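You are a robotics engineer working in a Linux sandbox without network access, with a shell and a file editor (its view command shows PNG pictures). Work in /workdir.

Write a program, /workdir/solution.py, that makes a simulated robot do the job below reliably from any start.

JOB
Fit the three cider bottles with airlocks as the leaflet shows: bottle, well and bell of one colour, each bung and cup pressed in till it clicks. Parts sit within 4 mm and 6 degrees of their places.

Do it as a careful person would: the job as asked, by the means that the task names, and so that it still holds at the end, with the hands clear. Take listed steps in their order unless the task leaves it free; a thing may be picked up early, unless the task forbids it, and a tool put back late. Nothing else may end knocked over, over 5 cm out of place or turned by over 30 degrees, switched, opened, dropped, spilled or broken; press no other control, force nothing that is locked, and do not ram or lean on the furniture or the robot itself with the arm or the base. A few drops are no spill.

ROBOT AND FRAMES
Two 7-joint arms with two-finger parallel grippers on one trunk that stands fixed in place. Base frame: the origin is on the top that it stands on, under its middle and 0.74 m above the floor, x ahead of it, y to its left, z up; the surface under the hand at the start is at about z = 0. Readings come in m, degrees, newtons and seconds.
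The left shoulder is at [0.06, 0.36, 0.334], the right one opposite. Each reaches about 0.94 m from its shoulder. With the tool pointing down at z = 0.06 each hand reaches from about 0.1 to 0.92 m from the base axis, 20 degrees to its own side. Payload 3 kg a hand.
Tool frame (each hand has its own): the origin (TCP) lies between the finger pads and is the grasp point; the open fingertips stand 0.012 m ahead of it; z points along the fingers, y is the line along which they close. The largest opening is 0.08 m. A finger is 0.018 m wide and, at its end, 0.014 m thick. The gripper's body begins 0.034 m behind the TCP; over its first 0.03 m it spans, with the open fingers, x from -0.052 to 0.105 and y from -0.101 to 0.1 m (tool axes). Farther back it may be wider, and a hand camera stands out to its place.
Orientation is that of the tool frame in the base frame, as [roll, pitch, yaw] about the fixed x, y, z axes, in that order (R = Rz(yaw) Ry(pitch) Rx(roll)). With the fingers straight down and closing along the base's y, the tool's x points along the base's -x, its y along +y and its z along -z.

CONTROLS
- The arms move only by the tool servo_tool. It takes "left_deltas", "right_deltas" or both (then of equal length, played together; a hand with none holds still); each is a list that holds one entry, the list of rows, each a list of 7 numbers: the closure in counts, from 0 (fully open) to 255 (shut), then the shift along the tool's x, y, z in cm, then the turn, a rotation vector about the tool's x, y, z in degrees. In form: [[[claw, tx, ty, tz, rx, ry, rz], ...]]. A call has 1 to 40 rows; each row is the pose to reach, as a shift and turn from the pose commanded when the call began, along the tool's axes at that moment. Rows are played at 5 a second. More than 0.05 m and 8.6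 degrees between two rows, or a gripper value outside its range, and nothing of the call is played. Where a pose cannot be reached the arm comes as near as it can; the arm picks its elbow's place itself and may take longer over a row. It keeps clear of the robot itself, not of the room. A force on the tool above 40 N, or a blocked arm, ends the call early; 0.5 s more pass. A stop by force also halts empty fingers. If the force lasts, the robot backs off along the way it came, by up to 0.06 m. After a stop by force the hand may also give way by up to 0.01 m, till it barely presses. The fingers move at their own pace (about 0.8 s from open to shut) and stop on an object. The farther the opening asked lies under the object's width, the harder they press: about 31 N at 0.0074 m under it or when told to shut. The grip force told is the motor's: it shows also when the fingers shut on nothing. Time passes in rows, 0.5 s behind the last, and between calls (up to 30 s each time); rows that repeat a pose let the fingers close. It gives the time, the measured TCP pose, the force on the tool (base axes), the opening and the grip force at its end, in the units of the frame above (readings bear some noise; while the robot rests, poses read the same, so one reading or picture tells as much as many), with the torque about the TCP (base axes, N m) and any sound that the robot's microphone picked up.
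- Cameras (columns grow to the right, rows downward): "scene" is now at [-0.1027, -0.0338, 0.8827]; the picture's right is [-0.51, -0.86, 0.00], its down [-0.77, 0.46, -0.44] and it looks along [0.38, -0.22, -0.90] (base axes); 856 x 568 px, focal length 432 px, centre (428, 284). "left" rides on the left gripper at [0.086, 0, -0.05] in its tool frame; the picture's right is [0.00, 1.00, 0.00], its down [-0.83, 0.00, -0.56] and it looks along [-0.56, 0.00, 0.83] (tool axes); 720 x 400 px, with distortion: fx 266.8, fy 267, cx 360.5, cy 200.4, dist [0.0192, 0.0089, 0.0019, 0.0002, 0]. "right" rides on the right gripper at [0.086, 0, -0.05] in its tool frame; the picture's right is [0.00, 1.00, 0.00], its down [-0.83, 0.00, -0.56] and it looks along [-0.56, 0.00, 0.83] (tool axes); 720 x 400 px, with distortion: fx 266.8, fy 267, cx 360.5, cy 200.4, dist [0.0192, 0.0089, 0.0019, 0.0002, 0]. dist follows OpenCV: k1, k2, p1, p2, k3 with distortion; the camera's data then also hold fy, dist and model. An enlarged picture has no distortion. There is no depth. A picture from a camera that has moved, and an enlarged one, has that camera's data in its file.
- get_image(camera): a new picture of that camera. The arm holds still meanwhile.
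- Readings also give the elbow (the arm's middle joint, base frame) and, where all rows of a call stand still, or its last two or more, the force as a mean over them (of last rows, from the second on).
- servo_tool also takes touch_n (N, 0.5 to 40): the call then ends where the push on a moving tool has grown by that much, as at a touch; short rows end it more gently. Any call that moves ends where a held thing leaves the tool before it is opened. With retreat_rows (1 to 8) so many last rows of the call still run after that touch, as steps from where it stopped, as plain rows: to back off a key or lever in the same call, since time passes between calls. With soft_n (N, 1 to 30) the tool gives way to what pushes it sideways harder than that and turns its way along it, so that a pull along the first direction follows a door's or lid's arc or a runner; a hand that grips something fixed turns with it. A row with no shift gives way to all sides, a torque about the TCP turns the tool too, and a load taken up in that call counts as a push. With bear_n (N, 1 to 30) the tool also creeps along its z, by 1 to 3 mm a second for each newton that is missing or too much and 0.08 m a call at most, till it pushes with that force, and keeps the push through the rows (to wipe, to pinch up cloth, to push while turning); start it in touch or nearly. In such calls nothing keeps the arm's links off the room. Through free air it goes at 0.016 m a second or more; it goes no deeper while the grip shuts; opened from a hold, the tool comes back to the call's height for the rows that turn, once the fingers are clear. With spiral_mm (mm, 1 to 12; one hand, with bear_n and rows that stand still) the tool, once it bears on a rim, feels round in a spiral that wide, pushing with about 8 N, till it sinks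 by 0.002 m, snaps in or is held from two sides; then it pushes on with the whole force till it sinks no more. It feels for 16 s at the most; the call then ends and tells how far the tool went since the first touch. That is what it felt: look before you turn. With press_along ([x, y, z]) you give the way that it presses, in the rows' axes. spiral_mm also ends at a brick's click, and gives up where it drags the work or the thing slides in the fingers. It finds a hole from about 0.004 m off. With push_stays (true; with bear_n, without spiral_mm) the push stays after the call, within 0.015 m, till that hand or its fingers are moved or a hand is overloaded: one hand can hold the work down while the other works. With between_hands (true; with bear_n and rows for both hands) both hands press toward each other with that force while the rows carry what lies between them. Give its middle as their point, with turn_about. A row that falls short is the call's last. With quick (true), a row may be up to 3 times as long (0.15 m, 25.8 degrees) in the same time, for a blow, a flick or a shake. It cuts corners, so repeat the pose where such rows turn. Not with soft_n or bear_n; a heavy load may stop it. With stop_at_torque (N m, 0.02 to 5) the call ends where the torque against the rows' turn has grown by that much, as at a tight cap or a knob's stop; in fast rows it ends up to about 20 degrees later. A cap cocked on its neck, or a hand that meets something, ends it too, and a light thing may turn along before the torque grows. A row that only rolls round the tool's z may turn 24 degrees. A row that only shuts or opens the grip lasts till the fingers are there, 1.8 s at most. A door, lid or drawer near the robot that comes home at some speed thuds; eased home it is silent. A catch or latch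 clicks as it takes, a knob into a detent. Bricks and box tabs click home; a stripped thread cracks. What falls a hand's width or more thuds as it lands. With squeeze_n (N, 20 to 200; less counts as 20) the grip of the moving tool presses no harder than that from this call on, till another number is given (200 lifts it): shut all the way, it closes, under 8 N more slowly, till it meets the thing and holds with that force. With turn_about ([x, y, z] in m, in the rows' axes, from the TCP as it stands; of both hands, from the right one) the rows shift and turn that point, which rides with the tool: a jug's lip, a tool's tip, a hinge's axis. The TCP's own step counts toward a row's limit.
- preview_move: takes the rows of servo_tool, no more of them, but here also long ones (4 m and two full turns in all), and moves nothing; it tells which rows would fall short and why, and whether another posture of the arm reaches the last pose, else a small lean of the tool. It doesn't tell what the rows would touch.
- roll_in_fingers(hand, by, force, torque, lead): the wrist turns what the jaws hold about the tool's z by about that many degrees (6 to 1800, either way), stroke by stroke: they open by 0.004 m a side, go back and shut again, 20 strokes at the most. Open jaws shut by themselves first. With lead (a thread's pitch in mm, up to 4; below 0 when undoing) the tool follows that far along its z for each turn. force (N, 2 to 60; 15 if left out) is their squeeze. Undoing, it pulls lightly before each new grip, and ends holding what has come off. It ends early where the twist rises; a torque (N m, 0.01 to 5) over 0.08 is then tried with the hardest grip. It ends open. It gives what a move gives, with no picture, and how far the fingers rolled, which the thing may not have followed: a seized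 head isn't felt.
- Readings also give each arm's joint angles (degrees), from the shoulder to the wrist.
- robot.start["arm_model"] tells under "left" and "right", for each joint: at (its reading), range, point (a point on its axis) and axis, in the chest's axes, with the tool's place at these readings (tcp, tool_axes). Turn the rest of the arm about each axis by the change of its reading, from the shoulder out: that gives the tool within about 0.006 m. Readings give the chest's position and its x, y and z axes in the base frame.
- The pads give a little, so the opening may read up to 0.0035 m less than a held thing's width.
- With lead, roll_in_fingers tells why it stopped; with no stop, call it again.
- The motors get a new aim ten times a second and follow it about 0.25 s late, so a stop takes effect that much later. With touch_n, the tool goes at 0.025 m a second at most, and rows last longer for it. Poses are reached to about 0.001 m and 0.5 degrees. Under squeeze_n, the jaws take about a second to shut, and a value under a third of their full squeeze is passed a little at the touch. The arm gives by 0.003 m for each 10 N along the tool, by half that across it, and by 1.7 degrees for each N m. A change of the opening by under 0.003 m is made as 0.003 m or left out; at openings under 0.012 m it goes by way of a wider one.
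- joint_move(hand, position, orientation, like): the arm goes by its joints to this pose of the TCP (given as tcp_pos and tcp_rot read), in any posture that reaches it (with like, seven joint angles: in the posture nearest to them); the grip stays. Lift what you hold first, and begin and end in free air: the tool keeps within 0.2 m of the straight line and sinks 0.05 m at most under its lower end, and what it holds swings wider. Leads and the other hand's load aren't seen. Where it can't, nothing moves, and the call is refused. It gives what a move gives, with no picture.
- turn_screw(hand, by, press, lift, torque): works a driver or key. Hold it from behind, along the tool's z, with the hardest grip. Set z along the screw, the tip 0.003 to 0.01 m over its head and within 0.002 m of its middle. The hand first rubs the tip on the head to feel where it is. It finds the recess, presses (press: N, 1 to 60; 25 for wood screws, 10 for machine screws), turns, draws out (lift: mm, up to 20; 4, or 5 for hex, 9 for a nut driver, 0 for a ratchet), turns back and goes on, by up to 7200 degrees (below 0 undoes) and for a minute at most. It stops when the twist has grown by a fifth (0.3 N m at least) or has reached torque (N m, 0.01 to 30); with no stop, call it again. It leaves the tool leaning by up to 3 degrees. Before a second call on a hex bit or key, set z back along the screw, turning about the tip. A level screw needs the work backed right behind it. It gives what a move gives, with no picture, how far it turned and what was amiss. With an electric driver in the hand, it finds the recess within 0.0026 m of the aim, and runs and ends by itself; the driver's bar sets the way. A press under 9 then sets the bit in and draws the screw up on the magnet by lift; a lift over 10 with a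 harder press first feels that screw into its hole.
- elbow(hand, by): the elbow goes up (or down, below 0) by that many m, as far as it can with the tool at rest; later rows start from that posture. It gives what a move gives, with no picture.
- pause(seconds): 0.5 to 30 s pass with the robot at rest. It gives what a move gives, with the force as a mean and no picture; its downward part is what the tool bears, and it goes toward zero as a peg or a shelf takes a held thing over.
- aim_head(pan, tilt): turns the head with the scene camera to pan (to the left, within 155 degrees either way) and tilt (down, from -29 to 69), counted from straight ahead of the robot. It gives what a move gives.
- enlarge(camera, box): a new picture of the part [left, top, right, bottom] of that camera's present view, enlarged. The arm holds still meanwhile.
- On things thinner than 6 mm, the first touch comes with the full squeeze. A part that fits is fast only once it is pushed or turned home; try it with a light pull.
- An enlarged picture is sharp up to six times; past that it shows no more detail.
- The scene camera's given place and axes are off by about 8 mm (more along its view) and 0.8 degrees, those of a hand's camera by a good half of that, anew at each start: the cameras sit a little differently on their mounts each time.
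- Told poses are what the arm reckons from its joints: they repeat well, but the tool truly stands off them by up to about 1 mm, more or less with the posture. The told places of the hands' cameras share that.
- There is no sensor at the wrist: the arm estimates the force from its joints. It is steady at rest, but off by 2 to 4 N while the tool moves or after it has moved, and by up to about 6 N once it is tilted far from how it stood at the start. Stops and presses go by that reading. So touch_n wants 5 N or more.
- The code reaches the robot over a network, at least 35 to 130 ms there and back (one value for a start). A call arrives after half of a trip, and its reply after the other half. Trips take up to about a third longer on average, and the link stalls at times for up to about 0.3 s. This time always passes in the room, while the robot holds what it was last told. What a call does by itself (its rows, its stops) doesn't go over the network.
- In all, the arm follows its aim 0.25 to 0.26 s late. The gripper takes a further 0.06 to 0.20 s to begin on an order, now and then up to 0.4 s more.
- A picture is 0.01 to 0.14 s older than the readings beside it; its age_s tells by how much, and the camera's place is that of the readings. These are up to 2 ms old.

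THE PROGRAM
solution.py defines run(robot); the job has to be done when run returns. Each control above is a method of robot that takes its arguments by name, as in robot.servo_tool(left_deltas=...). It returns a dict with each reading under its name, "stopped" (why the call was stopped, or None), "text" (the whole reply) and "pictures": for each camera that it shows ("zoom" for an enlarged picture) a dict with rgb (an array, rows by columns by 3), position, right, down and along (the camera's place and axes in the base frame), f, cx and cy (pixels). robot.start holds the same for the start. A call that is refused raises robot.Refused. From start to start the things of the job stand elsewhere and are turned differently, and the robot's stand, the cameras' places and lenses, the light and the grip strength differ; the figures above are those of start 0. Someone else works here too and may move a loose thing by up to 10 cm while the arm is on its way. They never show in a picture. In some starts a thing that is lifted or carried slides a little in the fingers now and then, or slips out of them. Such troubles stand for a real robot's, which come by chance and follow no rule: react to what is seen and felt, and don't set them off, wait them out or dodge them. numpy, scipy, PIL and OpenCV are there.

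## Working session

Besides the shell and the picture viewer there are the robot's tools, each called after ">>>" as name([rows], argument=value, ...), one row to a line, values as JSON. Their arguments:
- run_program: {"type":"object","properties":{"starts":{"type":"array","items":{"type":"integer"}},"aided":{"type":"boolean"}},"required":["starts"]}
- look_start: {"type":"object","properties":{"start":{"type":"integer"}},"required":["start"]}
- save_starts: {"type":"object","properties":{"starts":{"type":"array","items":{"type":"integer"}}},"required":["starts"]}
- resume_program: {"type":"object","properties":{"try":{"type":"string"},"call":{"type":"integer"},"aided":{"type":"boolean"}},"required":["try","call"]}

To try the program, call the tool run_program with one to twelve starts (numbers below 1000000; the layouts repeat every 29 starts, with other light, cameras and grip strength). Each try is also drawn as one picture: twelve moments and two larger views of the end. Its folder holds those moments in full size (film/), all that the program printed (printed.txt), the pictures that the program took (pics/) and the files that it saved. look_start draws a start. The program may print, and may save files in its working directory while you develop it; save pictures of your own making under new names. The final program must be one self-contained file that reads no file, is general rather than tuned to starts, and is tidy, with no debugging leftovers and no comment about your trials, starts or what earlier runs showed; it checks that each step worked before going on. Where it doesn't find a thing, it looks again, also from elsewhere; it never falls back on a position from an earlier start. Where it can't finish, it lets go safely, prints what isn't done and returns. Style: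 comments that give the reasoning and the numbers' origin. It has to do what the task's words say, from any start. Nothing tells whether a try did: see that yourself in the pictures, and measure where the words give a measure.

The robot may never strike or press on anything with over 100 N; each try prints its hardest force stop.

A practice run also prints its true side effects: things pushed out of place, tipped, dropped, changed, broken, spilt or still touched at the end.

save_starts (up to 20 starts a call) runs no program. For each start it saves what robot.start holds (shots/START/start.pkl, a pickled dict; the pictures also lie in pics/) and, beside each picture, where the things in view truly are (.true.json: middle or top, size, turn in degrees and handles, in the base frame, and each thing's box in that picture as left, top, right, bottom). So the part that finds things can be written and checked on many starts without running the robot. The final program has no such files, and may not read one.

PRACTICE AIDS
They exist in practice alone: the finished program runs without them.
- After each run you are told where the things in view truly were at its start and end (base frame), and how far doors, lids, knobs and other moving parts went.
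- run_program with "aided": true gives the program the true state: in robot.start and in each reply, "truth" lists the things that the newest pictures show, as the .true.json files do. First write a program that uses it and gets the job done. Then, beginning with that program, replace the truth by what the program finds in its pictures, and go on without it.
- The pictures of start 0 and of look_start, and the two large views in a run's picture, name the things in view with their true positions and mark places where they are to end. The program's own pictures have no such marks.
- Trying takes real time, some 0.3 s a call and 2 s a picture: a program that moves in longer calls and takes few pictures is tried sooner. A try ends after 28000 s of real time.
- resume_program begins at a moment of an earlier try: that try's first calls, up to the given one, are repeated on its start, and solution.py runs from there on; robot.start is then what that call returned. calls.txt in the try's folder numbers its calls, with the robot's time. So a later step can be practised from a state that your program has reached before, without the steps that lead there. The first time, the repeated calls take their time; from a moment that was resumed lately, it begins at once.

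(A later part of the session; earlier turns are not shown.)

```bash
cd /workdir; cat src/d_plan.py src/d_grasp.py
```

```text
# ---------------------------------------------------------------- planning
HOME = np.array([0, -20, 0, 130, 0, 65, -45.0])  # elbow up, fingers down, the last joint at mid range
SPAN = np.array([90, 70, 90, 120, 90, 90, 150.0])  # how far from HOME a joint begins to look contorted
PACE = np.array([1, 1, 1, 1, 1, 1, 0.6])  # the last joint swings little, so its travel counts less
PARKED = np.array([-55, -35, 0, 115, 0, 100, -45.0])  # swung to its own side, the hand over 0.5 m up
WALLS = np.array([0.76, 0.78])  # the room's walls stand beyond this x and y
FAR = 0.06  # gaps wider than this are all alike
# Tries at a route: how many postures to sample, the gap kept on the way (the arm follows a planned posture
# only to within some degrees), and by how much a narrower gap at an end has to widen with each degree.
ATTEMPTS = ((60, 0.03, 0.0005), (300, 0.03, 0.0005), (300, 0.02, 0.0002))


def shortfall(value, least, ample):
    """A cost that is 0 from ample on, grows to 1 at least, and is infinite below that."""
    with np.errstate(invalid="ignore"):
        return np.where(value >= least, np.clip((ample - value) / (ample - least), 0, 1) ** 2, np.inf)


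def travel(a, b):
    return np.abs((a - b) * PACE).max(-1)


def posture_cost(q):
    """Keeps joints off their limits, and the arm from stretching out or folding the hand onto the forearm."""
    margin = np.minimum(q - np.maximum(Q_LOW, [-180, -180, -180, 25, -180, -180, -220]),
                        np.minimum(Q_HIGH, [180, 180, 180, 180, 180, 160, 180]) - q)
    cost = 2 * shortfall(margin, 2.5, 14).sum(-1) + 0.25 * (((q - HOME) / SPAN) ** 2).sum(-1)
    return np.where(np.isnan(cost), np.inf, cost)


def slide(side, q, shift, steps=8):
    """The postures (steps, n, 7) through which servo_tool takes q (n, 7) when it shifts the tool in a
    straight line: it uses the least joint motion."""
    F = frames(side, q)
    start, path = F[:, 6], []
    for step in range(1, steps + 1):
        axes = F[..., :3, 2] * SIGN[side][:, None]
        J = np.concatenate([np.cross(axes, F[:, 6:, :3, 3] - F[..., :3, 3]), axes], -1)
        twist = 0.5 * np.cross(F[:, 6, :3, :3], start[:, :3, :3], axis=1).sum(-1)
        error = np.concatenate([start[:, :3, 3] + shift * step / steps - F[:, 6, :3, 3], twist], -1)
        gain = np.linalg.solve(np.swapaxes(J, 1, 2) @ J + 1e-5 * np.eye(6), error[..., None])
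        q = q + np.degrees(J @ gain)[..., 0]
        F = frames(side, q)
        path.append(q)
    path = np.array(path)
    path[:, np.linalg.norm(start[:, :3, 3] + shift - F[:, 6, :3, 3], axis=1) > 0.006] = np.nan
    return path


def shortest_way(nodes, free):
    """The postures that lead from the first of the nodes to the second, or None. An edge is checked only
    once it lies on the shortest way; each stop costs like 20 degrees."""
    length = cdist(nodes * PACE, nodes * PACE) ** 1.2 + 20 ** 1.2
    length[0, 1], checked = np.inf, set()
    for _ in range(200):
        far, before = dijkstra(length, indices=0, return_predecessors=True)
        if np.isinf(far[1]):
            break
        way = [1]
        while way[0]:
            way.insert(0, before[way[0]])
        for i, j in zip(way, way[1:]):
            if (i, j) not in checked and not free(nodes[i], nodes[j]):
                length[i, j] = length[j, i] = np.inf
                break
            checked.add((i, j))
        else:
            return list(nodes[way[1:]])
    return None


class Scope:
    """What one arm can do among the obstacles, while the other arm stands as the spheres other tell.
    The tool poses in failed have gone wrong before, and delay is the cost of bringing this arm into play."""

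    def __init__(self, side, obstacles, other, failed=(), delay=0.0):
        self.side, self.obstacles, self.other, self.failed, self.delay = side, obstacles, other, failed, delay

    def without(self, *things):
        return Scope(self.side, [o for o in self.obstacles if o not in things], self.other, self.failed, self.delay)

    def misgivings(self, T):
        """A cost for tool poses that are much like one that has failed."""
        cost = np.zeros(len(T))
        for F in self.failed:
            alike = (T[:, :3, :3] * F[:3, :3]).sum((1, 2)) > 1 + 2 * math.cos(math.radians(25))
            cost += 3 * (alike & (np.linalg.norm(T[:, :3, 3] - F[:3, 3], axis=1) < 0.015))
        return cost

    def gap(self, centres, radii, trust=1.0):
        """The least distance to any obstacle of each set of spheres (..., n, 3). The table's height is known
        better than any place, so its distance may be counted trust times."""
        p, r = centres.reshape(-1, 3), np.broadcast_to(radii, centres.shape[:-1]).ravel()
        gap = np.minimum(np.minimum((p[:, 2] - r) * trust, (WALLS - p[:, :2]).min(1) - r), FAR)
        square = (p ** 2).sum(1)
        for thing in (POST, self.other, *self.obstacles):
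            c = thing.centre
            near = np.flatnonzero(square - 2 * (p @ c) + c @ c < (thing.radius + FAR + r) ** 2)
            if len(near):
                gap[near] = np.minimum(gap[near], thing.distance(p[near]) - r[near] - thing.berth)
        return gap.reshape(centres.shape[:-1]).min(-1)

    def hand_gap(self, T, hand, trust=1.0):
        return self.gap(carried(T, hand[:, :3]), hand[:, 3], trust)

    def arm_gap(self, q, trust=1.0):
        """The least distance of the links to the obstacles, and of the wrist and palm to the own arm. The
        robot guards against the latter itself, so that distance may be counted trust times."""
        F = frames(self.side, q)
        links, radii = arm_centres(F), ARM_BALLS[:, 3]
        palm, palm_radii = carried(F[..., 6, :, :], PALM_BALLS[WIDEST, :3]), PALM_BALLS[WIDEST, 3]
        gap = self.gap(links[..., ARM_LINK >= 2, :], radii[ARM_LINK >= 2])
        for a, ra, near, slack in ((palm, palm_radii, ARM_LINK <= 1, 0.0), (palm, palm_radii, ARM_LINK == 4, 0.015),
                                   (links[..., ARM_LINK >= 4, :], radii[ARM_LINK >= 4], ARM_LINK <= 1, 0.015)):
            d = np.linalg.norm(a[..., None, :] - links[..., None, near, :], axis=-1) - ra[:, None] - radii[near]
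            gap = np.minimum(gap, trust * (d.min((-1, -2)) + slack))
        return gap

    def arm_cost(self, q):
        cost = posture_cost(q)
        fine = np.isfinite(cost)
        if fine.any():
            cost[fine] += 2 * shortfall(self.arm_gap(q[fine]), 0.008, 0.045)
        return cost

    def reach(self, T, shifts=(), keep=2):
        """The best postures for the tool poses T (n, 4, 4) from which the tool can also make each of the
        straight shifts (n, 3). Returns the index of the pose, the cost, and the posture at the pose and at
        the end of each shift."""
        q = postures(self.side, T[:, None], np.arange(-200, 115, 9.0)).reshape(len(T), -1, 7)
        cost = posture_cost(q)
        best = np.argsort(cost, 1)[:, :14]
        q = np.take_along_axis(q, best[..., None], 1)
        cost = self.arm_cost(q)
        best = np.argsort(cost, 1)[:, :keep]
        index, rank = np.nonzero(np.isfinite(np.take_along_axis(cost, best, 1)))
        q, cost = q[index, best[index, rank]], cost[index, best[index, rank]]
        ends = [q]
        for shift in shifts:
            path = slide(self.side, q, np.broadcast_to(shift, (len(T), 3))[index])
            cost = np.maximum(cost, self.arm_cost(path[1::2]).max(0))
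            ends.append(path[-1])
        fine = np.isfinite(cost)
        return index[fine], cost[fine], np.array(ends)[:, fine]

    def route(self, start, goal, hand, upright=None):
        """Postures that lead from start to goal by straight lines of the joints, or None. The tool-axes
        direction upright, if given, stays within 15 degrees of the vertical."""
        def gaps(q):
            T = frames(self.side, q)[..., 6, :, :]
            gap = np.minimum(self.arm_gap(q, 3), self.hand_gap(T, hand))
            return gap if upright is None else np.where(T[..., 2, :3] @ upright > math.cos(0.26), gap, -1)

        def clear(q):
            # Near both ends the gap is what it is, and has to widen from there.
            near = np.minimum(start_gap + widening * travel(q, start), goal_gap + widening * travel(q, goal))
            return gaps(q) >= np.minimum(near - 0.002, transit)

        def free(a, b):
            return clear(np.linspace(a, b, 2 + int(travel(a, b) / 2.5))).all()

        start_gap, goal_gap = gaps(np.array([start, goal]))
        rng = np.random.default_rng(0)
        for count, transit, widening in ATTEMPTS:
            if free(start, goal):
                return [goal]
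            nodes = self.stepping_stones(start, goal, count, rng)
            way = shortest_way(np.concatenate([[start, goal], nodes[clear(nodes)]]), free)
            if way:
                return way
        return None

    def stepping_stones(self, start, goal, count, rng):
        """Postures to go by: raised from both ends, raised from the line between them, and strewn about it."""
        ends = np.repeat([start, goal], 6, 0)
        raised = slide(self.side, ends, np.outer(np.tile(np.arange(1, 7) * 0.05, 2), UP))[-1]
        between = start + rng.random((count, 1)) * (goal - start)
        strewn = between + rng.random((count, 1)) * (HOME - between) * 0.6 + rng.normal(0, 14, (count, 7))
        T = frames(self.side, np.where(rng.random((count, 1)) < 0.5, start, goal))[:, 6]
        spun = Rotation.from_rotvec(np.outer(rng.normal(0, 1.0, count), UP)).as_matrix() @ T[:, :3, :3]
        places = frames(self.side, between)[:, 6, :3, 3] + rng.normal(0, 0.07, (count, 3))
        places[:, 2] = rng.uniform(0.3, 0.55, count)
        q = postures(self.side, pose(spun, places)[:, None], np.arange(-200, 115, 9.0)).reshape(count, -1, 7)
        level = q[np.arange(count), np.argmin(posture_cost(q) + np.nan_to_num(travel(q, between[:, None])) / 60, 1)]
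        nodes = np.concatenate([raised, strewn, level])
        return nodes[np.isfinite(posture_cost(nodes))]



# ---------------------------------------------------------------- choosing grasps
# Where the pads' middle may lie on a part's axis, its width there (m), and what that choice costs.
# The highest grip on a bung takes only the 4 mm that stand out of a well.
GRIPS = {
    "bottle": [(0.156, 0.0286, 0)],
    "bung": [(0.0265, 0.031, 0), (0.03, 0.031, 0.5), (0.0225, 0.031, 0.2), (0.005, 0.018, 0.6), (0.037, 0.031, 2.5)],
    "cup": [(0.052, 0.0374, 0), (0.059, 0.0374, 0.15), (0.066, 0.0374, 0.35), (0.073, 0.0374, 0.9),
            (0.045, 0.0374, 0.1), (0.038, 0.0374, 0.4), (0.012, 0.0174, 0.6)],
    "bell": [(0.0515, 0.018, 0), (0.054, 0.018, 0.3), (0.011, 0.024, 0.3), (0.038, 0.041, 1.5)],
}
SHALLOW = ((0.0, 0.0), (0.005, 0.7))  # how far the pads' middle may stop short of the axis, and the cost
MARGINS = ((0.018, 0.0), (0.012, 0.25), (0.007, 0.9))  # how much wider than the part the fingers open, and the cost
BACK = 0.09  # the hand comes in, and leaves, along its fingers from this far off
LIFT = {"bottle": 0.11, "bung": 0.08, "cup": 0.08, "bell": 0.08}  # clears wells and lying parts
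HOVER = 0.03  # of a part's foot over the rim that it is to enter

Hold = namedtuple("Hold", "T width cost")  # T is the part's pose in tool axes
# A tool pose with the hand's opening there, and the postures BACK from it and straight above it.
Stance = namedtuple("Stance", "cost hold T opening back above")
# The poses that will do for a part, the height that it comes down from, and the part that takes it, if any.
Goal = namedtuple("Goal", "poses rise base")
Move = namedtuple("Move", "cost side part goal pick place")


def holds(kind):
    """The ways to hold a part by its round sides: its axis may point anywhere between the pads."""
    out = []
    for (height, width, cost), (short, extra), slant in itertools.product(GRIPS[kind], SHALLOW, range(-165, 181, 15)):
        R = turn([0, 1, 0], 180 - slant)
        T, hand = pose(R, (PAD + short) * UP - R @ (height * UP)), hand_balls(width + 0.004)
        rim_only = height > SOLIDS[kind][0][0].box[1, 2]
        if (rim_only and slant) or (short and (kind == "bottle" or not 40 < abs(slant) < 140)):
            continue
        if (Thing(kind, T).distance(hand[:, :3]) - hand[:, 3]).min() > 0.001:
            # From above, a push runs along the fingers and the camera sees the part from the side.
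            awkward = (2.0 if kind in ("bottle", "bung") else 0.5) * (min(abs(slant), 120) / 90) ** 2
            out.append(Hold(T, width, cost + extra + min(awkward, 1.2)))
    return out


HOLDS = {kind: holds(kind) for kind in ORDER}


def spun(T, step=10):
    """The pose of a round part, turned about its axis in steps; the first has its y level."""
    R = pointing(unit(T[:3, 2]))
    return pose(np.array([R @ turn(UP, a) for a in range(-90, 270, step)]), T[:3, 3])


def in_hand(axis, foot):
    """The pose of a round part in tool axes, turned about its own axis so that its y is nearest the tool's."""
    x = unit(np.cross([0, 1, 0], axis))
    return pose(np.stack([x, np.cross(unit(axis), x), unit(axis)], 1), foot)


def aligned(tool, held, seat):
    """The tool pose, turned as little as may be from tool, that brings the round part held to the seat."""
    R = Rotation.align_vectors(seat[None, :3, 2], (tool @ held)[None, :3, 2])[0].as_matrix() @ tool[:3, :3]
    return pose(R, seat[:3, 3] - R @ held[:3, 3])


def hand_costs(scope, hold, T, rise):
    """For each tool pose: the cost of the little room that the hand has there, on its way in and on its
    way up, and the best opening."""
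    cost, opening, shut = np.full(len(T), np.inf), np.zeros(len(T)), np.zeros(len(T))
    near = np.flatnonzero(carried(T, PALM_BALLS[WIDEST, :3])[..., 2].min(1) > 0.02)
    if len(near):
        way = np.array([shifted(T[near], z * UP) for z in (0, rise / 2, rise)])
        shut[near] = scope.hand_gap(way, hand_balls(hold.width), 2).min(0)
    for margin, extra in MARGINS:
        near = np.flatnonzero((shut > 0.0015) & (cost > extra))
        if len(near):
            way = np.array([shifted(T[near], -d * T[near, :3, 2]) for d in (0, 0.015, 0.04, BACK)])
            least = np.minimum(shut[near], scope.hand_gap(way, hand_balls(hold.width + margin), 2).min(0))
            value = extra + 3 * shortfall(least, 0.0015, 0.012)
            better = value < cost[near]
            cost[near[better]], opening[near[better]] = value[better], hold.width + margin
    return cost, opening


def picking(scope, hold, part, step=10):
    """The tool poses that take the part in that hold, with their hand_costs."""
    T = spun(part.T, step) @ np.linalg.inv(hold.T)
    return T, *hand_costs(scope, hold, T, LIFT[part.kind])


def placing(scope, hold, goal):
    """The tool poses that put a held part at the goal, with their hand_costs. The fingers may come right up to
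    the base: if they meet it in the last millimetres, the part is in, and can be pressed from above."""
    T = goal.poses @ np.linalg.inv(hold.T)
    cost, opening = hand_costs(scope.without(goal.base), hold, T, goal.rise)
    if goal.base is not None:
        hand = hand_balls(hold.width)
        cost = cost + 6 * shortfall((goal.base.distance(apply(T[0], hand[:, :3])) - hand[:, 3]).min(), -0.004, 0.003)
    return T, cost, opening


def stances(scope, hold, T, cost, opening, rise):
    """The tool poses, with their hand_costs, that the arm can take: the cheapest first."""
    fine = np.flatnonzero(np.isfinite(cost + scope.misgivings(T)))
    if not len(fine):
        return []
    index, effort, (_, back, above) = scope.reach(T[fine], [-BACK * T[fine, :3, 2], rise * UP])
    effort = effort + (cost + scope.misgivings(T))[fine[index]]
    return sorted((Stance(e, hold, T[k], opening[k], b, a) for k, e, b, a in zip(fine[index], effort, back, above)),
                  key=lambda stance: stance.cost)


def best_move(scopes, part, goal, bound=np.inf):
    """The cheapest way, under the bound, for one of the arms to take the part to the goal, or None. The room
    for the hand is quick to tell, so the arm's postures are worked out only for holds that may still win."""
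    scopes, best = [scope.without(part) for scope in scopes], None
    queue = [(hold.cost, k, hold, None, None) for k, hold in enumerate(HOLDS[part.kind])]
    heapq.heapify(queue)
    # Two postures cost about 0.6 at best; a move that is hardly cheaper is not worth the search.
    while queue and queue[0][0] + 0.6 < 0.85 * bound:
        _, k, hold, pick, place = heapq.heappop(queue)
        if pick is None:
            pick = picking(scopes[0], hold, part)
            if np.isfinite(pick[1]).any():
                place = placing(scopes[0], hold, goal)
                heapq.heappush(queue, (hold.cost + pick[1].min() + place[1].min(), k, hold, pick, place))
            continue
        for scope in scopes:
            picks = stances(scope, hold, *pick, LIFT[part.kind])[:6]
            places = stances(scope, hold, *place, goal.rise)[:12] if picks else []
            for a, b in itertools.product(picks, places):
                cost = hold.cost + a.cost + b.cost + travel(a.above, b.above) / 250 + scope.delay
                if cost < bound:
                    best, bound = Move(cost, scope.side, part, goal, a, b), cost
    return best


def can_take(scopes, part):
    """Whether one of the arms can pick the part up at all."""
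    scopes = [scope.without(part) for scope in scopes]
    picks = ((hold, picking(scopes[0], hold, part)) for hold in HOLDS[part.kind])
    return any(stances(scope, hold, *pick, LIFT[part.kind]) for hold, pick in picks for scope in scopes)
```

```bash
cd /workdir; cat src/f_robot.py src/p10.py src/dev_main.py src/dev_rec.py
```

```text
# ---------------------------------------------------------------- one arm
class Trouble(Exception):
    """A step did not go as planned; near is where a part that it lost was last."""

    def __init__(self, text, near=None):
        super().__init__(text)
        self.near = near


# The hand camera in tool axes (right, down, along; place), its picture's size and focal length.
CAMERA = pose(np.array([[0, 1, 0], unit([-0.83, 0, -0.56]), unit([-0.56, 0, 0.83])]).T, [0.086, 0, -0.05])
WIDTH, HEIGHT, FOCAL = 720, 400, 267
FULL_OPEN = 0.08


def euler(R):
    """Roll, pitch and yaw in degrees, in a form that holds with the pitch at 90 degrees too."""
    yaw = math.atan2(R[1, 0], R[0, 0])
    R = turn(UP, -math.degrees(yaw)) @ R
    return [math.degrees(a) for a in (math.atan2(-R[1, 2], R[1, 1]), math.atan2(-R[2, 0], R[0, 0]), yaw)]


class Arm:
    def __init__(self, robot, side, readings):
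        self.robot, self.side, self.readings = robot, side, readings
        self.claw = 0
        self.hold = None  # how the fingers took their part
        self.load = None  # that part, with its pose in tool axes as last measured
        self.clicks = 0  # heard so far
        self.mount = np.eye(4)  # how the camera truly stands off its told pose
        self.grey = np.ones(3, np.float32)  # the tint that grey has in its pictures

    def read(self, name):
        return np.array(self.readings[f"{self.side}_{name}"], float)

    @property
    def T(self):
        return pose(Rotation.from_euler("xyz", self.read("tcp_rot"), degrees=True).as_matrix(), self.read("tcp_pos"))

    @property
    def q(self):
        return self.read("joint angles")

    @property
    def opening(self):
        return float(self.read("gripper_width"))

    @property
    def force(self):
        return self.read("contact_force")

    @property
    def carried(self):
        """The held part, with its pose in the base frame."""
        return self.load.moved(self.T @ self.load.T)

    @property
    def hand(self):
        return hand_balls(self.opening, self.load)

    def call(self, control, **arguments):
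        reply = getattr(self.robot, control)(**arguments)
        self.readings.update(reply)
        self.clicks += bool(re.search("^heard.*(snap|click)", reply["text"], re.MULTILINE))
        if self.load and self.opening < 0.006:
            part, self.load = self.carried, None
            raise Trouble(f"the {part} has slipped from the fingers", part.centre)
        return reply

    def rows(self, T, step):
        """servo_tool's rows for a straight line to the pose T; 7 degrees a row is within its limit."""
        D = np.linalg.inv(self.T) @ T
        shift, twist = D[:3, 3], Rotation.from_matrix(D[:3, :3]).as_rotvec(degrees=True)
        count = min(40, 1 + int(max(np.linalg.norm(shift) / step, np.linalg.norm(twist) / 7)))
        rows = [[self.claw] + (np.r_[shift * 100, twist] * (i + 1) / count).tolist() for i in range(count)]
        return {f"{self.side}_deltas": [rows]}

    def glide(self, T, step=0.025, **options):
        return self.call("servo_tool", **self.rows(T, step), **options)

    def rise(self, height, step=0.015, **options):
        return self.glide(shifted(self.T, height * UP), step, **options)

    def press(self, force, floor):
        """Pushes straight down, step by step, till a click is heard, the push has grown to that force or the
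        TCP is at the height floor; then takes the push off. The arm gives by 0.15 mm a newton or more, so a
        step of that size cannot overshoot."""
        top, rest, clicks, sent = self.T[2, 3], self.force[2], self.clicks, 0.0
        while self.clicks == clicks and self.force[2] - rest < force and self.T[2, 3] > floor and sent < 0.03:
            step = np.clip((force + 1 - self.force[2] + rest) * 0.00015, 0.001, 0.003)
            sent += step
            if self.rise(-step)["stopped"]:
                return
        self.rise(sent - (top - self.T[2, 3]))

    def creep(self, T, touch=None):
        """A straight move among things: it must be in reach, and must not meet anything."""
        if "every row is in reach" not in self.robot.preview_move(**self.rows(T, 0.02))["text"]:
            raise Trouble(f"the {self.side} arm cannot move straight on")
        reply = self.glide(T, 0.005, touch_n=touch) if touch else self.glide(T, 0.015)
        if np.linalg.norm(self.T[:3, 3] - T[:3, 3]) > 0.003:
            raise Trouble(f"the {self.side} hand was held up: {reply['stopped']}")

    def stay(self, **options):
        return self.call("servo_tool", **{f"{self.side}_deltas": [[[self.claw] + [0] * 6] * 2]}, **options)

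    def grip(self, opening):
        self.claw = int(round(255 * (1 - min(opening, FULL_OPEN) / FULL_OPEN)))
        return self.call("servo_tool", **{f"{self.side}_deltas": [[[self.claw] + [0] * 6]]})

    def swing(self, goal):
        """Moves the joints in a straight line to the goal. joint_move keeps to the posture asked only
        over short ways, hence the steps of at most 18 degrees and 0.12 m."""
        start, done, stride = self.q, 0.0, 1.0
        way = frames(self.side, np.linspace(start, goal, 12))[:, 6, :3, 3]
        length = max(travel(start, goal) / 18, np.linalg.norm(np.diff(way, axis=0), axis=1).sum() / 0.12, 0.01)
        while done < 1:
            ahead = done + (1 - done) / math.ceil((1 - done) * length / stride)
            q = start + ahead * (goal - start)
            T = frames(self.side, q)[6]
            try:
                reply = self.call("joint_move", hand=self.side, position=T[:3, 3].tolist(),
                                  orientation=euler(T[:3, :3]), like=q.tolist())
            except self.robot.Refused as refusal:
                stride /= 2
                if stride < 0.2:
                    raise Trouble(f"the {self.side} arm refuses a move: {refusal}")
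                continue
            elbows = frames(self.side, [q, self.q])[:, 3, :3, 3]
            if reply["stopped"] or np.linalg.norm(elbows[0] - elbows[1]) > 0.08:
                raise Trouble(f"the {self.side} arm did not arrive as planned")
            done = ahead + 1e-9

    def picture(self, box):
        """The part of the hand camera's view in the box; enlarged pictures are free of distortion."""
        reply = self.robot.enlarge(camera=self.side, box=[float(v) for v in box])
        return reply["pictures"]["zoom"]

    def box_round(self, point, radius):
        """The box, of the picture's own shape, that holds a sphere."""
        x, y, z = apply(np.linalg.inv(self.T @ CAMERA), point)
        z = max(z, 0.03)
        half = np.clip(FOCAL * radius * math.hypot(y, z) / z ** 2, HEIGHT / 12, HEIGHT / 2)
        half = np.array([half * WIDTH / HEIGHT, half])
        middle = np.clip([WIDTH / 2 + FOCAL * x / z, HEIGHT / 2 + FOCAL * y / z], half, [WIDTH, HEIGHT] - half)
        return np.r_[middle - half, middle + half]


def looking(eye, target, rolls):
    """Tool poses that show the target from the eye, in the middle of the part of the picture that the
    fingers leave free (10 degrees above its centre). At roll 0 the picture's down is away from the robot."""
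    along = unit(np.subtract(target, eye))
    right = unit(np.cross([1.0, 0, 0], along))
    R = np.stack([right, np.cross(along, right), along], 1)
    return np.array([pose(R @ turn(UP, roll) @ turn([1, 0, 0], -10), eye) for roll in rolls]) @ np.linalg.inv(CAMERA)




def run(robot):
    import json
    job = Job(robot); rng = np.random.default_rng(1); out = open('probe.jsonl', 'w')
    def rows(arm, Ts):
        r = []
        for T in Ts:
            D = np.linalg.inv(arm.T) @ T
            r.append([arm.claw] + np.r_[D[:3, 3] * 100, Rotation.from_matrix(D[:3, :3]).as_rotvec(degrees=True)].tolist())
        return {f'{arm.side}_deltas': [r]}
    for side, base, n in (('left', 'right', 260), ('right', 'right', 200), ('left', 'post', 100)):
        arm = job.arms[side]; job.use(arm)
        c = BASE[base] if base in BASE else np.zeros(3)
        home = pose(turn(UP, 180) @ turn([1, 0, 0], 180), c + [0.3, 0.1 if side == 'left' else 0, 0.36])
        i, cost, (q,) = job.scope(arm).reach(home[None]); job.go(arm, q[np.argmin(cost)])
        for opening in (0.08, 0.035):
            arm.grip(opening); k = 0
            body = FEET[base] if base in BASE else POST
            while k < n // 2:
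                az = rng.uniform(-30, 110) if side == 'left' and base == 'right' else rng.uniform(-110, 110)
                out_ = turn(UP, az) @ [1, 0, 0]
                p = c + out_ * rng.uniform(0.07, 0.2) + UP * (rng.uniform(0.012, 0.04) if rng.random() < 0.7 else rng.uniform(0.04, 0.17))
                R = turn(np.cross(UP, turn(UP, rng.normal(0, 45)) @ out_), rng.uniform(0, 70)) @ turn(UP, rng.uniform(0, 360)) @ turn([1, 0, 0], 180)
                T = pose(R, p); hand = hand_balls(opening); pts = apply(T, hand[:, :3])
                gap = (body.distance(pts) - hand[:, 3]).min()
                if not -0.005 < gap < 0.04 or (pts[:, 2] - hand[:, 3]).min() < 0: continue
                S = Scope(side, [], Balls([(0, 0, 9, 0.01)]))
                if not np.isfinite(posture_cost(postures(side, T, np.arange(-200, 115, 9.0)))).any(): continue
                try: text = robot.preview_move(**rows(arm, [shifted(T, 0.13 * out_ + 0.1 * UP), shifted(T, 0.08 * out_), T]))['text']
                except robot.Refused as e: text = 'REFUSED ' + str(e)
                k += 1
                out.write(json.dumps(dict(side=side, base=base, w=opening, T=T.tolist(), gap=gap, q=arm.q.tolist(), qo=job.other(arm).q.tolist(), text=text)) + '\n'); out.flush()


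def _truth(rec, part):
    word = {"bottle": "bottle", "bung": "bung", "cup": "cup", "bell": "bell"}[part.kind]
    ts = [t for t in (getattr(rec, 'seen', None) or []) if word in t['name'] and (not part.colour or part.colour in t['name'])]
    if not ts:
        return ''
    t = min(ts, key=lambda t: np.linalg.norm(np.array(t.get('middle', t.get('centre'))) - part.centre))
    c = np.array(t.get('middle', t.get('centre')))
    return f"err {np.round((part.centre - c) * 1000, 1)} tilt {angle_between(part.axis, UP):.1f}/{t.get('tilt')}"


def _wrap(name, after=None):
    f = getattr(Job, name)
    def g(self, *a, **k):
        t0 = time.process_time()
        r = f(self, *a, **k)
        if after:
            print(f'[{self.robot.n}] t={self.arms["left"].readings["t"]:.0f}', name, after(self, r, *a), flush=True)
        return r
    setattr(Job, name, g)


def _slant(T): return round(math.degrees(math.atan2(T[0, 2], -T[2, 2])))
def _height(T): return round(1000 * apply(np.linalg.inv(T), PAD * UP)[2], 1)
_wrap('survey', lambda s, r: [(str(p), np.round(p.centre, 3).tolist(), round(angle_between(p.axis, UP))) for p in s.table.loose])
_wrap('relocate', lambda s, r, p, v, *a: f'{r} {_truth(s.robot, r)} sup {fit(r, v, (0.0007,), (1e-5,) * 6)[1]:.2f}')
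_wrap('held', lambda s, r, arm, v: f'sup {r[0]:.2f}/{r[1]:.2f} slant {_slant(arm.load.T)} h {_height(arm.load.T)} w {arm.opening:.4f} {_truth(s.robot, arm.load.moved(arm.T @ arm.load.T))}')
_wrap('proud', lambda s, r, kind, colour, v: f'{kind} {colour} {None if r is None else round(r * 1000, 1)} sup {s.table.measure(kind, colour, v)[1]:.2f} {_truth(s.robot, s.table.seated[kind, colour])}')
_wrap('enter', lambda s, r, arm, T: f'{r} short {np.round((arm.T[:3, 3] - T[:3, 3]) * 1000, 1)} F {arm.force}')
_wrap('press_home', lambda s, r, *a: r)
_wrap('line_up', lambda s, r, arm, c: (lambda b: b and f'base {_truth(s.robot, b)}')(s.table.seat(arm.load.kind, c)[1]))
_press = Arm.press
def _pr(self, force, floor):
    n = self.robot.n; _press(self, force, floor)
    print(f'[{self.robot.n}] press {force} steps {self.robot.n - n} above floor {(self.T[2, 3] - floor) * 1000:.1f} F {self.force}')
Arm.press = _pr
_transfer = Job.transfer
def _tr(self, move, colour=None):
    print(f'[{self.robot.n}] MOVE {move.part} at {np.round(move.part.centre, 3)} tilt {angle_between(move.part.axis, UP):.0f} -> {colour or np.round(move.place.T[:3, 3], 3)} {move.side} cost {move.cost:.1f} slant {_slant(move.pick.hold.T)} h {_height(move.pick.hold.T)} cpu {time.process_time():.0f}', flush=True)
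    return _transfer(self, move, colour)
Job.transfer = _tr


def run(robot):
    Job(Recorder(robot)).run()
import pickle, time
np.set_printoptions(precision=4, suppress=True, linewidth=170)
class Recorder:
    def __init__(s, robot):
        s.r = robot; s.Refused = robot.Refused; s.start = robot.start; s.f = open('log.pkl', 'wb'); s.n = 0; s.seen = None
        s.dump(('start', {}, robot.start))
    def dump(s, e):
        name, k, r = e
        if isinstance(r, dict):
            r = dict(r); r['pictures'] = {c: {a: b for a, b in p.items() if a != 'rgb'} for c, p in r.get('pictures', {}).items()}
        pickle.dump((name, k, r), s.f); s.f.flush()
    def __getattr__(s, name):
        def f(**k):
            s.n += 1
            try: r = getattr(s.r, name)(**k)
            except s.Refused as e:
                s.dump((name, k, str(e))); print(f'[{s.n}] REFUSED', name, e); raise
            s.dump((name, k, r)); s.last = r
            if r.get('truth'): s.seen = r['truth']
            ex = [l for l in r['text'].split('\n') if l and not l.startswith(('left_', 'right_', 'chest', 'head', 't:', 'left joints', 'right joints'))]
            if ex and name not in ('enlarge', 'get_image') and ex != ['every row is in reach']: print(f'[{s.n}]', name, [e.replace('the force on the tool changed by as much as was asked', 'TOUCH').split('; the commanded')[0] for e in ex])
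            return r
        return f
```

```bash
cd /workdir; sed -n 1,280p src/g_job.py
```

```text
# ---------------------------------------------------------------- the job
# Where things may stand while they are not yet seen: bottles anywhere, the leaflet at the far side.
SOLIDS["unseen"] = [at(Prism([(0, 0), (800, 0), (800, 270), (500, 270), (420, 170), (0, 170)], 2400))]
UNSEEN = Thing("unseen", np.eye(4))
WHOLE = (0, 0, WIDTH, HEIGHT)
TOUCH = 8  # N: clear of the 2 to 6 N by which the arm's estimate is off
PRESS = 30  # N: more than the 25 N that a push fit may need, less than the 40 N at which the robot stops
PUSH_FITS = ("bung", "cup")
AWKWARD = 7.0  # a move that costs more than this is made in two, by way of a free spot, if that can be done
# How a part may have shifted in the fingers: along the tool's x and z (m), and about its y (degrees).
SLIPS = ([(0.006 * math.cos(a), 0.006 * math.sin(a), 0) for a in np.arange(8) * math.pi / 4]
         + [(0.012, 0, 0), (-0.012, 0, 0), (0, 0.012, 0)] + [(0, 0, a) for a in (-40, -25, -12, 12, 25, 40)])


class Job:
    def __init__(self, robot):
        readings = dict(robot.start)
        self.robot, self.table = robot, None
        self.arms = {side: Arm(robot, side, readings) for side in SIDES}
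        self.active = self.arms["left"]
        self.failed = {side: [] for side in SIDES}  # tool poses that have gone wrong
        self.passed = []  # places of parts near the rack that may stay there while the bottles go in

    # ------------------------------------------------------------ moving about
    def other(self, arm):
        return self.arms[SIDES[1 - SIDES.index(arm.side)]]

    def scope(self, arm):
        other, table = self.other(arm), self.table
        things = table.fixed + table.parts if table else list(FEET.values())
        if not table or any(kind == "bottle" for kind, _ in table.missing()) and not arm.load:
            things = things + [UNSEEN]
        return Scope(arm.side, things, Balls(body_balls(other.side, other.q, other.hand)), self.failed[arm.side])

    def scopes(self, table):
        """For planning: each arm's scope with the other one parked."""
        return [Scope(side, table.fixed + table.parts, Balls(body_balls(other, PARKED, hand_balls(FULL_OPEN))),
                      self.failed[side], 0.3 * (side != self.active.side)) for side, other in (SIDES, SIDES[::-1])]

    def go(self, arm, *goals):
        """Takes the arm round the obstacles to the first of the postures to which there is a way, with a
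        bottle kept upright. Returns that posture's number."""
        upright = arm.load.axis if arm.load and arm.load.kind == "bottle" else None
        for number, goal in enumerate(goals):
            route = self.scope(arm).route(arm.q, goal, arm.hand, upright)
            if route:
                for posture in route:
                    arm.swing(posture)
                return number
        raise Trouble(f"no way is found for the {arm.side} arm")

    def park(self, arm):
        if travel(arm.q, PARKED) > 15:
            self.go(arm, PARKED)

    def use(self, arm):
        """Parks the other arm, so that this one has the table to itself."""
        self.park(self.other(arm))
        self.active = arm

    # ------------------------------------------------------------ looking
    def look(self, arm, box=WHOLE, depth=np.inf):
        """A view with the robot's own body blanked out, as far as that lies within depth of the camera."""
        body = np.concatenate([POST.balls] + [body_balls(a.side, a.q, hand_balls(a.opening))
                                              for a in self.arms.values()])
        near = np.linalg.norm(body[:, :3] - (arm.T @ CAMERA)[:3, 3], axis=1) - body[:, 3] < depth
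        return View(arm.picture(box), arm, body[near])

    def look_at(self, arm, point, radius):
        return self.look(arm, arm.box_round(point, radius), np.linalg.norm(point - (arm.T @ CAMERA)[:3, 3]) + radius)

    def aim_camera(self, arm, eye, target, roll=0, spread=30):
        """Brings the arm's camera to the eye, turned within spread of the roll. Tells whether it could."""
        self.use(arm)
        rolls, scope = roll + np.arange(-spread, spread + 1, 15), self.scope(arm)
        T = looking(eye, target, rolls)
        index, cost, (q,) = scope.reach(T)
        cost = cost + abs(rolls[index] - roll) / spread + travel(q, arm.q) / 150
        cost = cost + shortfall(scope.hand_gap(T, arm.hand)[index], 0.02, 0.04)
        if np.isfinite(cost).any():
            self.go(arm, *q[np.argsort(cost)[:min(3, np.isfinite(cost).sum())]])
        return np.isfinite(cost).any()

    def overlook(self, target, eye):
        """Views of the stretch of table round the target, by whichever arm can bring its camera to the eye."""
        for arm in sorted(self.arms.values(), key=lambda a: abs(BASE[a.side][1] - eye[1]) - 0.3 * (a is self.active)):
            if self.aim_camera(arm, eye, target, spread=90):
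                return [self.look(arm), self.look_at(arm, target, 0.12)]
        return []

    def survey(self):
        """Finds the rack, sets both cameras by it, and finds everything else."""
        left, right = self.arms.values()
        found = None
        for y in (0.05, 0.3, -0.2):
            if not found and self.aim_camera(left, [0.3, y, 0.58], [0.28, y, 0]):
                views = [self.look(left)]
                left.grey = right.grey = grey_of(views[0])
                found = find_wells(views[0], [0.3, y], (0.25, 0.6))
        if not found:
            raise Trouble("the rack is not to be seen")
        rack, colours = found
        middle = rack.centre
        # From 0.58 m up, two stands for each arm cover the table. Two more, turned a quarter either way above
        # the rack, tell a camera's shift on its mount from its turn.
        for arm, way in ((left, 1), (right, -1)):
            first = len(views)
            for x, y in ((0.24, middle[1] + 0.38 * way), (0.36, middle[1] + 0.13 * way)):
                if self.aim_camera(arm, [x, y, 0.58], [0.28, y, 0]):
                    views += [self.look(arm, box) for box in (WHOLE, (180, 0, 540, 200), (180, 100, 540, 300))]
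                    arm.grey = grey_of(views[first])
            for roll in (-75, 75):
                if self.aim_camera(arm, middle + turn(UP, -roll) @ [0.06, 0, 0.34], middle, roll, 45):
                    views.append(self.look_at(arm, middle, 0.17))
        rack = calibrate(rack, views)
        self.table = Table(rack, colours, *(self.spot_flat(find, rack, views) for find in (find_leaflet, find_board)))
        self.table.search(views, [0.3, middle[1]], (0.32, 0.64))

    def spot_flat(self, find, rack, views):
        """The leaflet or the board. While it is not found, views from other stands are added."""
        for stand in (None, (0.2, 0.0), (0.4, -0.3), (0.4, 0.3)):
            if stand:
                x, y = stand[0], rack.centre[1] + stand[1]
                views += self.overlook(np.array([0.37, y, 0]), np.array([x, y, 0.6]))
            thing, support = find([view for view in views if view.wide], rack)
            if support > 0.42:
                return fit(thing, views, (0.0012, 0.0007), STANDING)[0]
        raise Trouble("the leaflet or the board is not to be seen")

    def hunt(self, near, twist):
        """Looks for missing parts until they are found: near the given place first, then along the foot of the
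        leaflet, which hides pale cups from the survey, then over the whole table. Each place is seen from
        two sides, which the twist (degrees) turns from one hunt to the next."""
        table = self.table
        places = [] if near is None else [near * [1, 1, 0]]
        places += [apply(table.leaflet.T, [-0.12, y, 0]) for y in (0.1, -0.1)]
        places += [np.array([x, table.rack.centre[1] + y, 0]) for y in (-0.2, -0.5, 0.1, 0.4) for x in (0.4, 0.17)]
        for place in places:
            views = []
            for offset in ([0.05, 0.07, 0.42], [0.02, -0.07, 0.46]):
                if table.missing():
                    views += self.overlook(place, place + turn(UP, twist) @ offset)
                    table.search(views, place, (0.2, 0.3))

    def relocate(self, part, views, afresh=False):
        """Finds the part anew in close views, and puts what lies right beside it in its true place. It is
        enough that its lines are still where they were; afresh, other ways to lie are weighed even so."""
        table = self.table
        table.loose.remove(part)
        found, support = refine(part, views, table.fixed)
        if afresh or support < TRACKED[part.kind]:
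            other, score = identify(part.kind, part.colour, views, part.centre, table.hiders(), found)
            if score > SURE[part.kind] and not any(clash(other, p) for p in table.parts):
                found = other
            elif support < TRACKED[part.kind]:
                raise Trouble(f"the {part} is no longer where it was", part.centre)
        for things, play in ((table.loose, 4), (table.fixed, 0.5)):
            for k, thing in enumerate(things):
                if thing.kind not in ("rack", "foot") and thing.distance(found.centre[None])[0] < 0.06:
                    seen, support = fit(thing, views, (0.0015, 0.0007), (0.002, 0.002, 0.0002, 0.1, 0.1, play), [found])
                    things[k] = seen if support > 0.4 else thing
        table.loose.append(found)
        return found

    def held(self, arm, view):
        """Measures how the part sits in the fingers, which squash it to their opening. It is taken to be
        about as it was grasped, unless the view bears out a slip clearly better."""
        to_base = arm.T @ np.diag([1, min((arm.opening + 0.001) / arm.hold.width, 1), 1, 1])
        fits = []
        for x, z, degrees in [(0, 0, 0)] + SLIPS:
            guess = arm.load.moved(to_base @ nudged(arm.hold.T, np.array([x, 0, z, 0, math.radians(degrees), 0]), PAD * UP))
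            fits.append(fit(guess, [view], (0.002, 0.001, 0.0005), (0.0012, 0.0004, 0.0012, 0.7, 3, 0.7),
                            axes=arm.T[:3, :3]))
        best = max(fits, key=lambda found: found[1])
        slipped = best[1] > max(fits[0][1] + 0.08, HELD[arm.load.kind])
        T = np.linalg.inv(to_base) @ (best if slipped else fits[0])[0].T
        arm.load = arm.load.moved(in_hand(T[:3, 2], T[:3, 3]))
        if slipped:
            arm.hold = arm.hold._replace(T=arm.load.T)
        return fits[0][1], best[1]

    def look_in_hand(self, arm, beyond=0.0):
        """Measures the held part in a view that reaches that far beyond its foot, and returns the view."""
        part = arm.carried
        view = self.look_at(arm, part.centre - part.axis * beyond / 2, (part.size[2] + beyond) / 2 + 0.015)
        self.held(arm, view)
        return view

    # ------------------------------------------------------------ picking up
    def pick(self, arm, part, stance):
        """Closes in on the part, looking at it from three distances, since it may be moved meanwhile."""
        self.use(arm)
        arm.grip(stance.opening)
        self.go(arm, stance.back)
        T, views, entry = stance.T, [], arm.T
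        try:
            for back, radius in ((BACK, 0.08), (0.035, 0.05), (0.0, 0.045)):
                if views:
                    arm.creep(shifted(T, -back * T[:3, 2]), TOUCH if back == 0 else None)
                views = views[-1:] + [self.look_at(arm, part.centre, radius + part.size[2] / 4)]
                before, part = part, self.relocate(part, views[-1:], afresh=len(views) == 1)
                if len(views) > 1 and np.linalg.norm(part.centre - before.centre) < 0.006:
                    part = self.relocate(part, views)
                T, opening = self.reaim(arm, part, stance.hold, T, 0.004 if back == 0 else 0.02)
                if back and abs(opening - arm.opening) > 0.004:
                    arm.grip(opening)
            if np.linalg.norm(T[:3, 3] - arm.T[:3, 3]) > 0.0015:
                arm.creep(T, TOUCH)
            arm.grip(0)
            # Rubber gives by a quarter of its width, and the pads by 3.5 mm.
            if not 0.7 * stance.hold.width - 0.0035 < arm.opening < stance.hold.width + 0.004:
                arm.grip(opening)
                raise Trouble(f"the fingers did not close on the {part} as they should")
        except Trouble:
            arm.glide(shifted(arm.T, min((entry[:3, 3] - arm.T[:3, 3]) @ T[:3, 2], 0) * T[:3, 2]))
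            raise
        self.table.loose.remove(part)
        # The pads have set its axis midway between them.
        T = np.linalg.inv(arm.T) @ part.T
        arm.hold = stance.hold._replace(T=in_hand(T[:3, 2] * [1, 0, 1], T[:3, 3] * [1, 0, 1]))
        arm.load = part.moved(arm.hold.T)
        return part

    def reaim(self, arm, part, hold, T, allowed):
        """The grasp, and its opening, that is most like the tool pose T now that the part is seen better."""
        poses, cost, opening = picking(self.scope(arm).without(part), hold, part, 2)
        turns = np.degrees(Rotation.from_matrix(T[:3, :3].T @ poses[:, :3, :3]).magnitude())
        k = np.argmin(cost + turns / 6)
        if np.linalg.norm(poses[k, :3, 3] - T[:3, 3]) > allowed or turns[k] > 20 or np.isinf(cost[k]):
            raise Trouble(f"the {part} lies otherwise than planned for")
        return poses[k], opening[k]

    # ------------------------------------------------------------ putting down
    def carry(self, arm, goal):
        """Takes the held part to above the goal, in a stance that suits the way it now sits in the fingers."""
        scope, hold = self.scope(arm), arm.hold._replace(T=arm.load.T)
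        options = stances(scope, hold, *placing(scope, hold, goal), goal.rise)
        options = sorted(options, key=lambda option: option.cost + travel(option.above, arm.q) / 250)[:6]
        return options[self.go(arm, *(option.above for option in options))]

    def let_go(self, arm, opening):
        """Opens, and backs the hand off along its fingers. Returns the part as it was left."""
        part, arm.load = arm.carried, None
        arm.grip(opening)
        arm.glide(shifted(arm.T, -BACK * arm.T[:3, 2]), 0.015)
        return part

    def set_down(self, arm, goal):
        stance = self.carry(arm, goal)
        self.look_in_hand(arm)
        drop = lowest(arm.carried) - lowest(arm.load.moved(stance.T @ stance.hold.T))
        T = shifted(stance.T, (arm.T[2, 3] - drop - stance.T[2, 3]) * UP)
        arm.creep(shifted(T, 0.012 * UP))
        arm.glide(shifted(T, -0.001 * UP), 0.003, touch_n=TOUCH)
        if arm.T[2, 3] - T[2, 3] > 0.006:
            raise Trouble(f"the {arm.load} meets something before it is down")
        part = self.let_go(arm, stance.opening + 0.006)
        self.table.loose.append(part)
        self.relocate(part, [self.look_at(arm, part.centre, 0.08)], afresh=True)

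    def put_away(self, arm, origin):
        """Frees the hand after a mishap: the part goes to a free spot, or back to the pose origin."""
        part = arm.carried
        goals = [rest_goal(part, spot, tilts) for tilts in SET_DOWN[part.kind] for spot in self.table.free_spots(part)]
        for goal in goals + [Goal(spun(origin), LIFT[part.kind], None)]:
            try:
                return self.set_down(arm, goal)
            except Trouble:
                if not arm.load:
                    raise
        # With no way to anywhere, it is lowered where it is till it rests on something.
        arm.rise(-lowest(arm.carried), 0.005, touch_n=TOUCH)
        raise Trouble(f"the {part} had to be left where it was", self.let_go(arm, arm.hold.width + 0.012).centre)

    # ------------------------------------------------------------ fitting
    def line_up(self, arm, colour):
        """Brings the held part to just above its seat and returns the tool pose that seats it; or None if the
        part has turned so far in the fingers that the hand needs another stance. Part and base are
        measured in one picture, so that most of the camera's error drops out."""
        table, kind = self.table, arm.load.kind
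```

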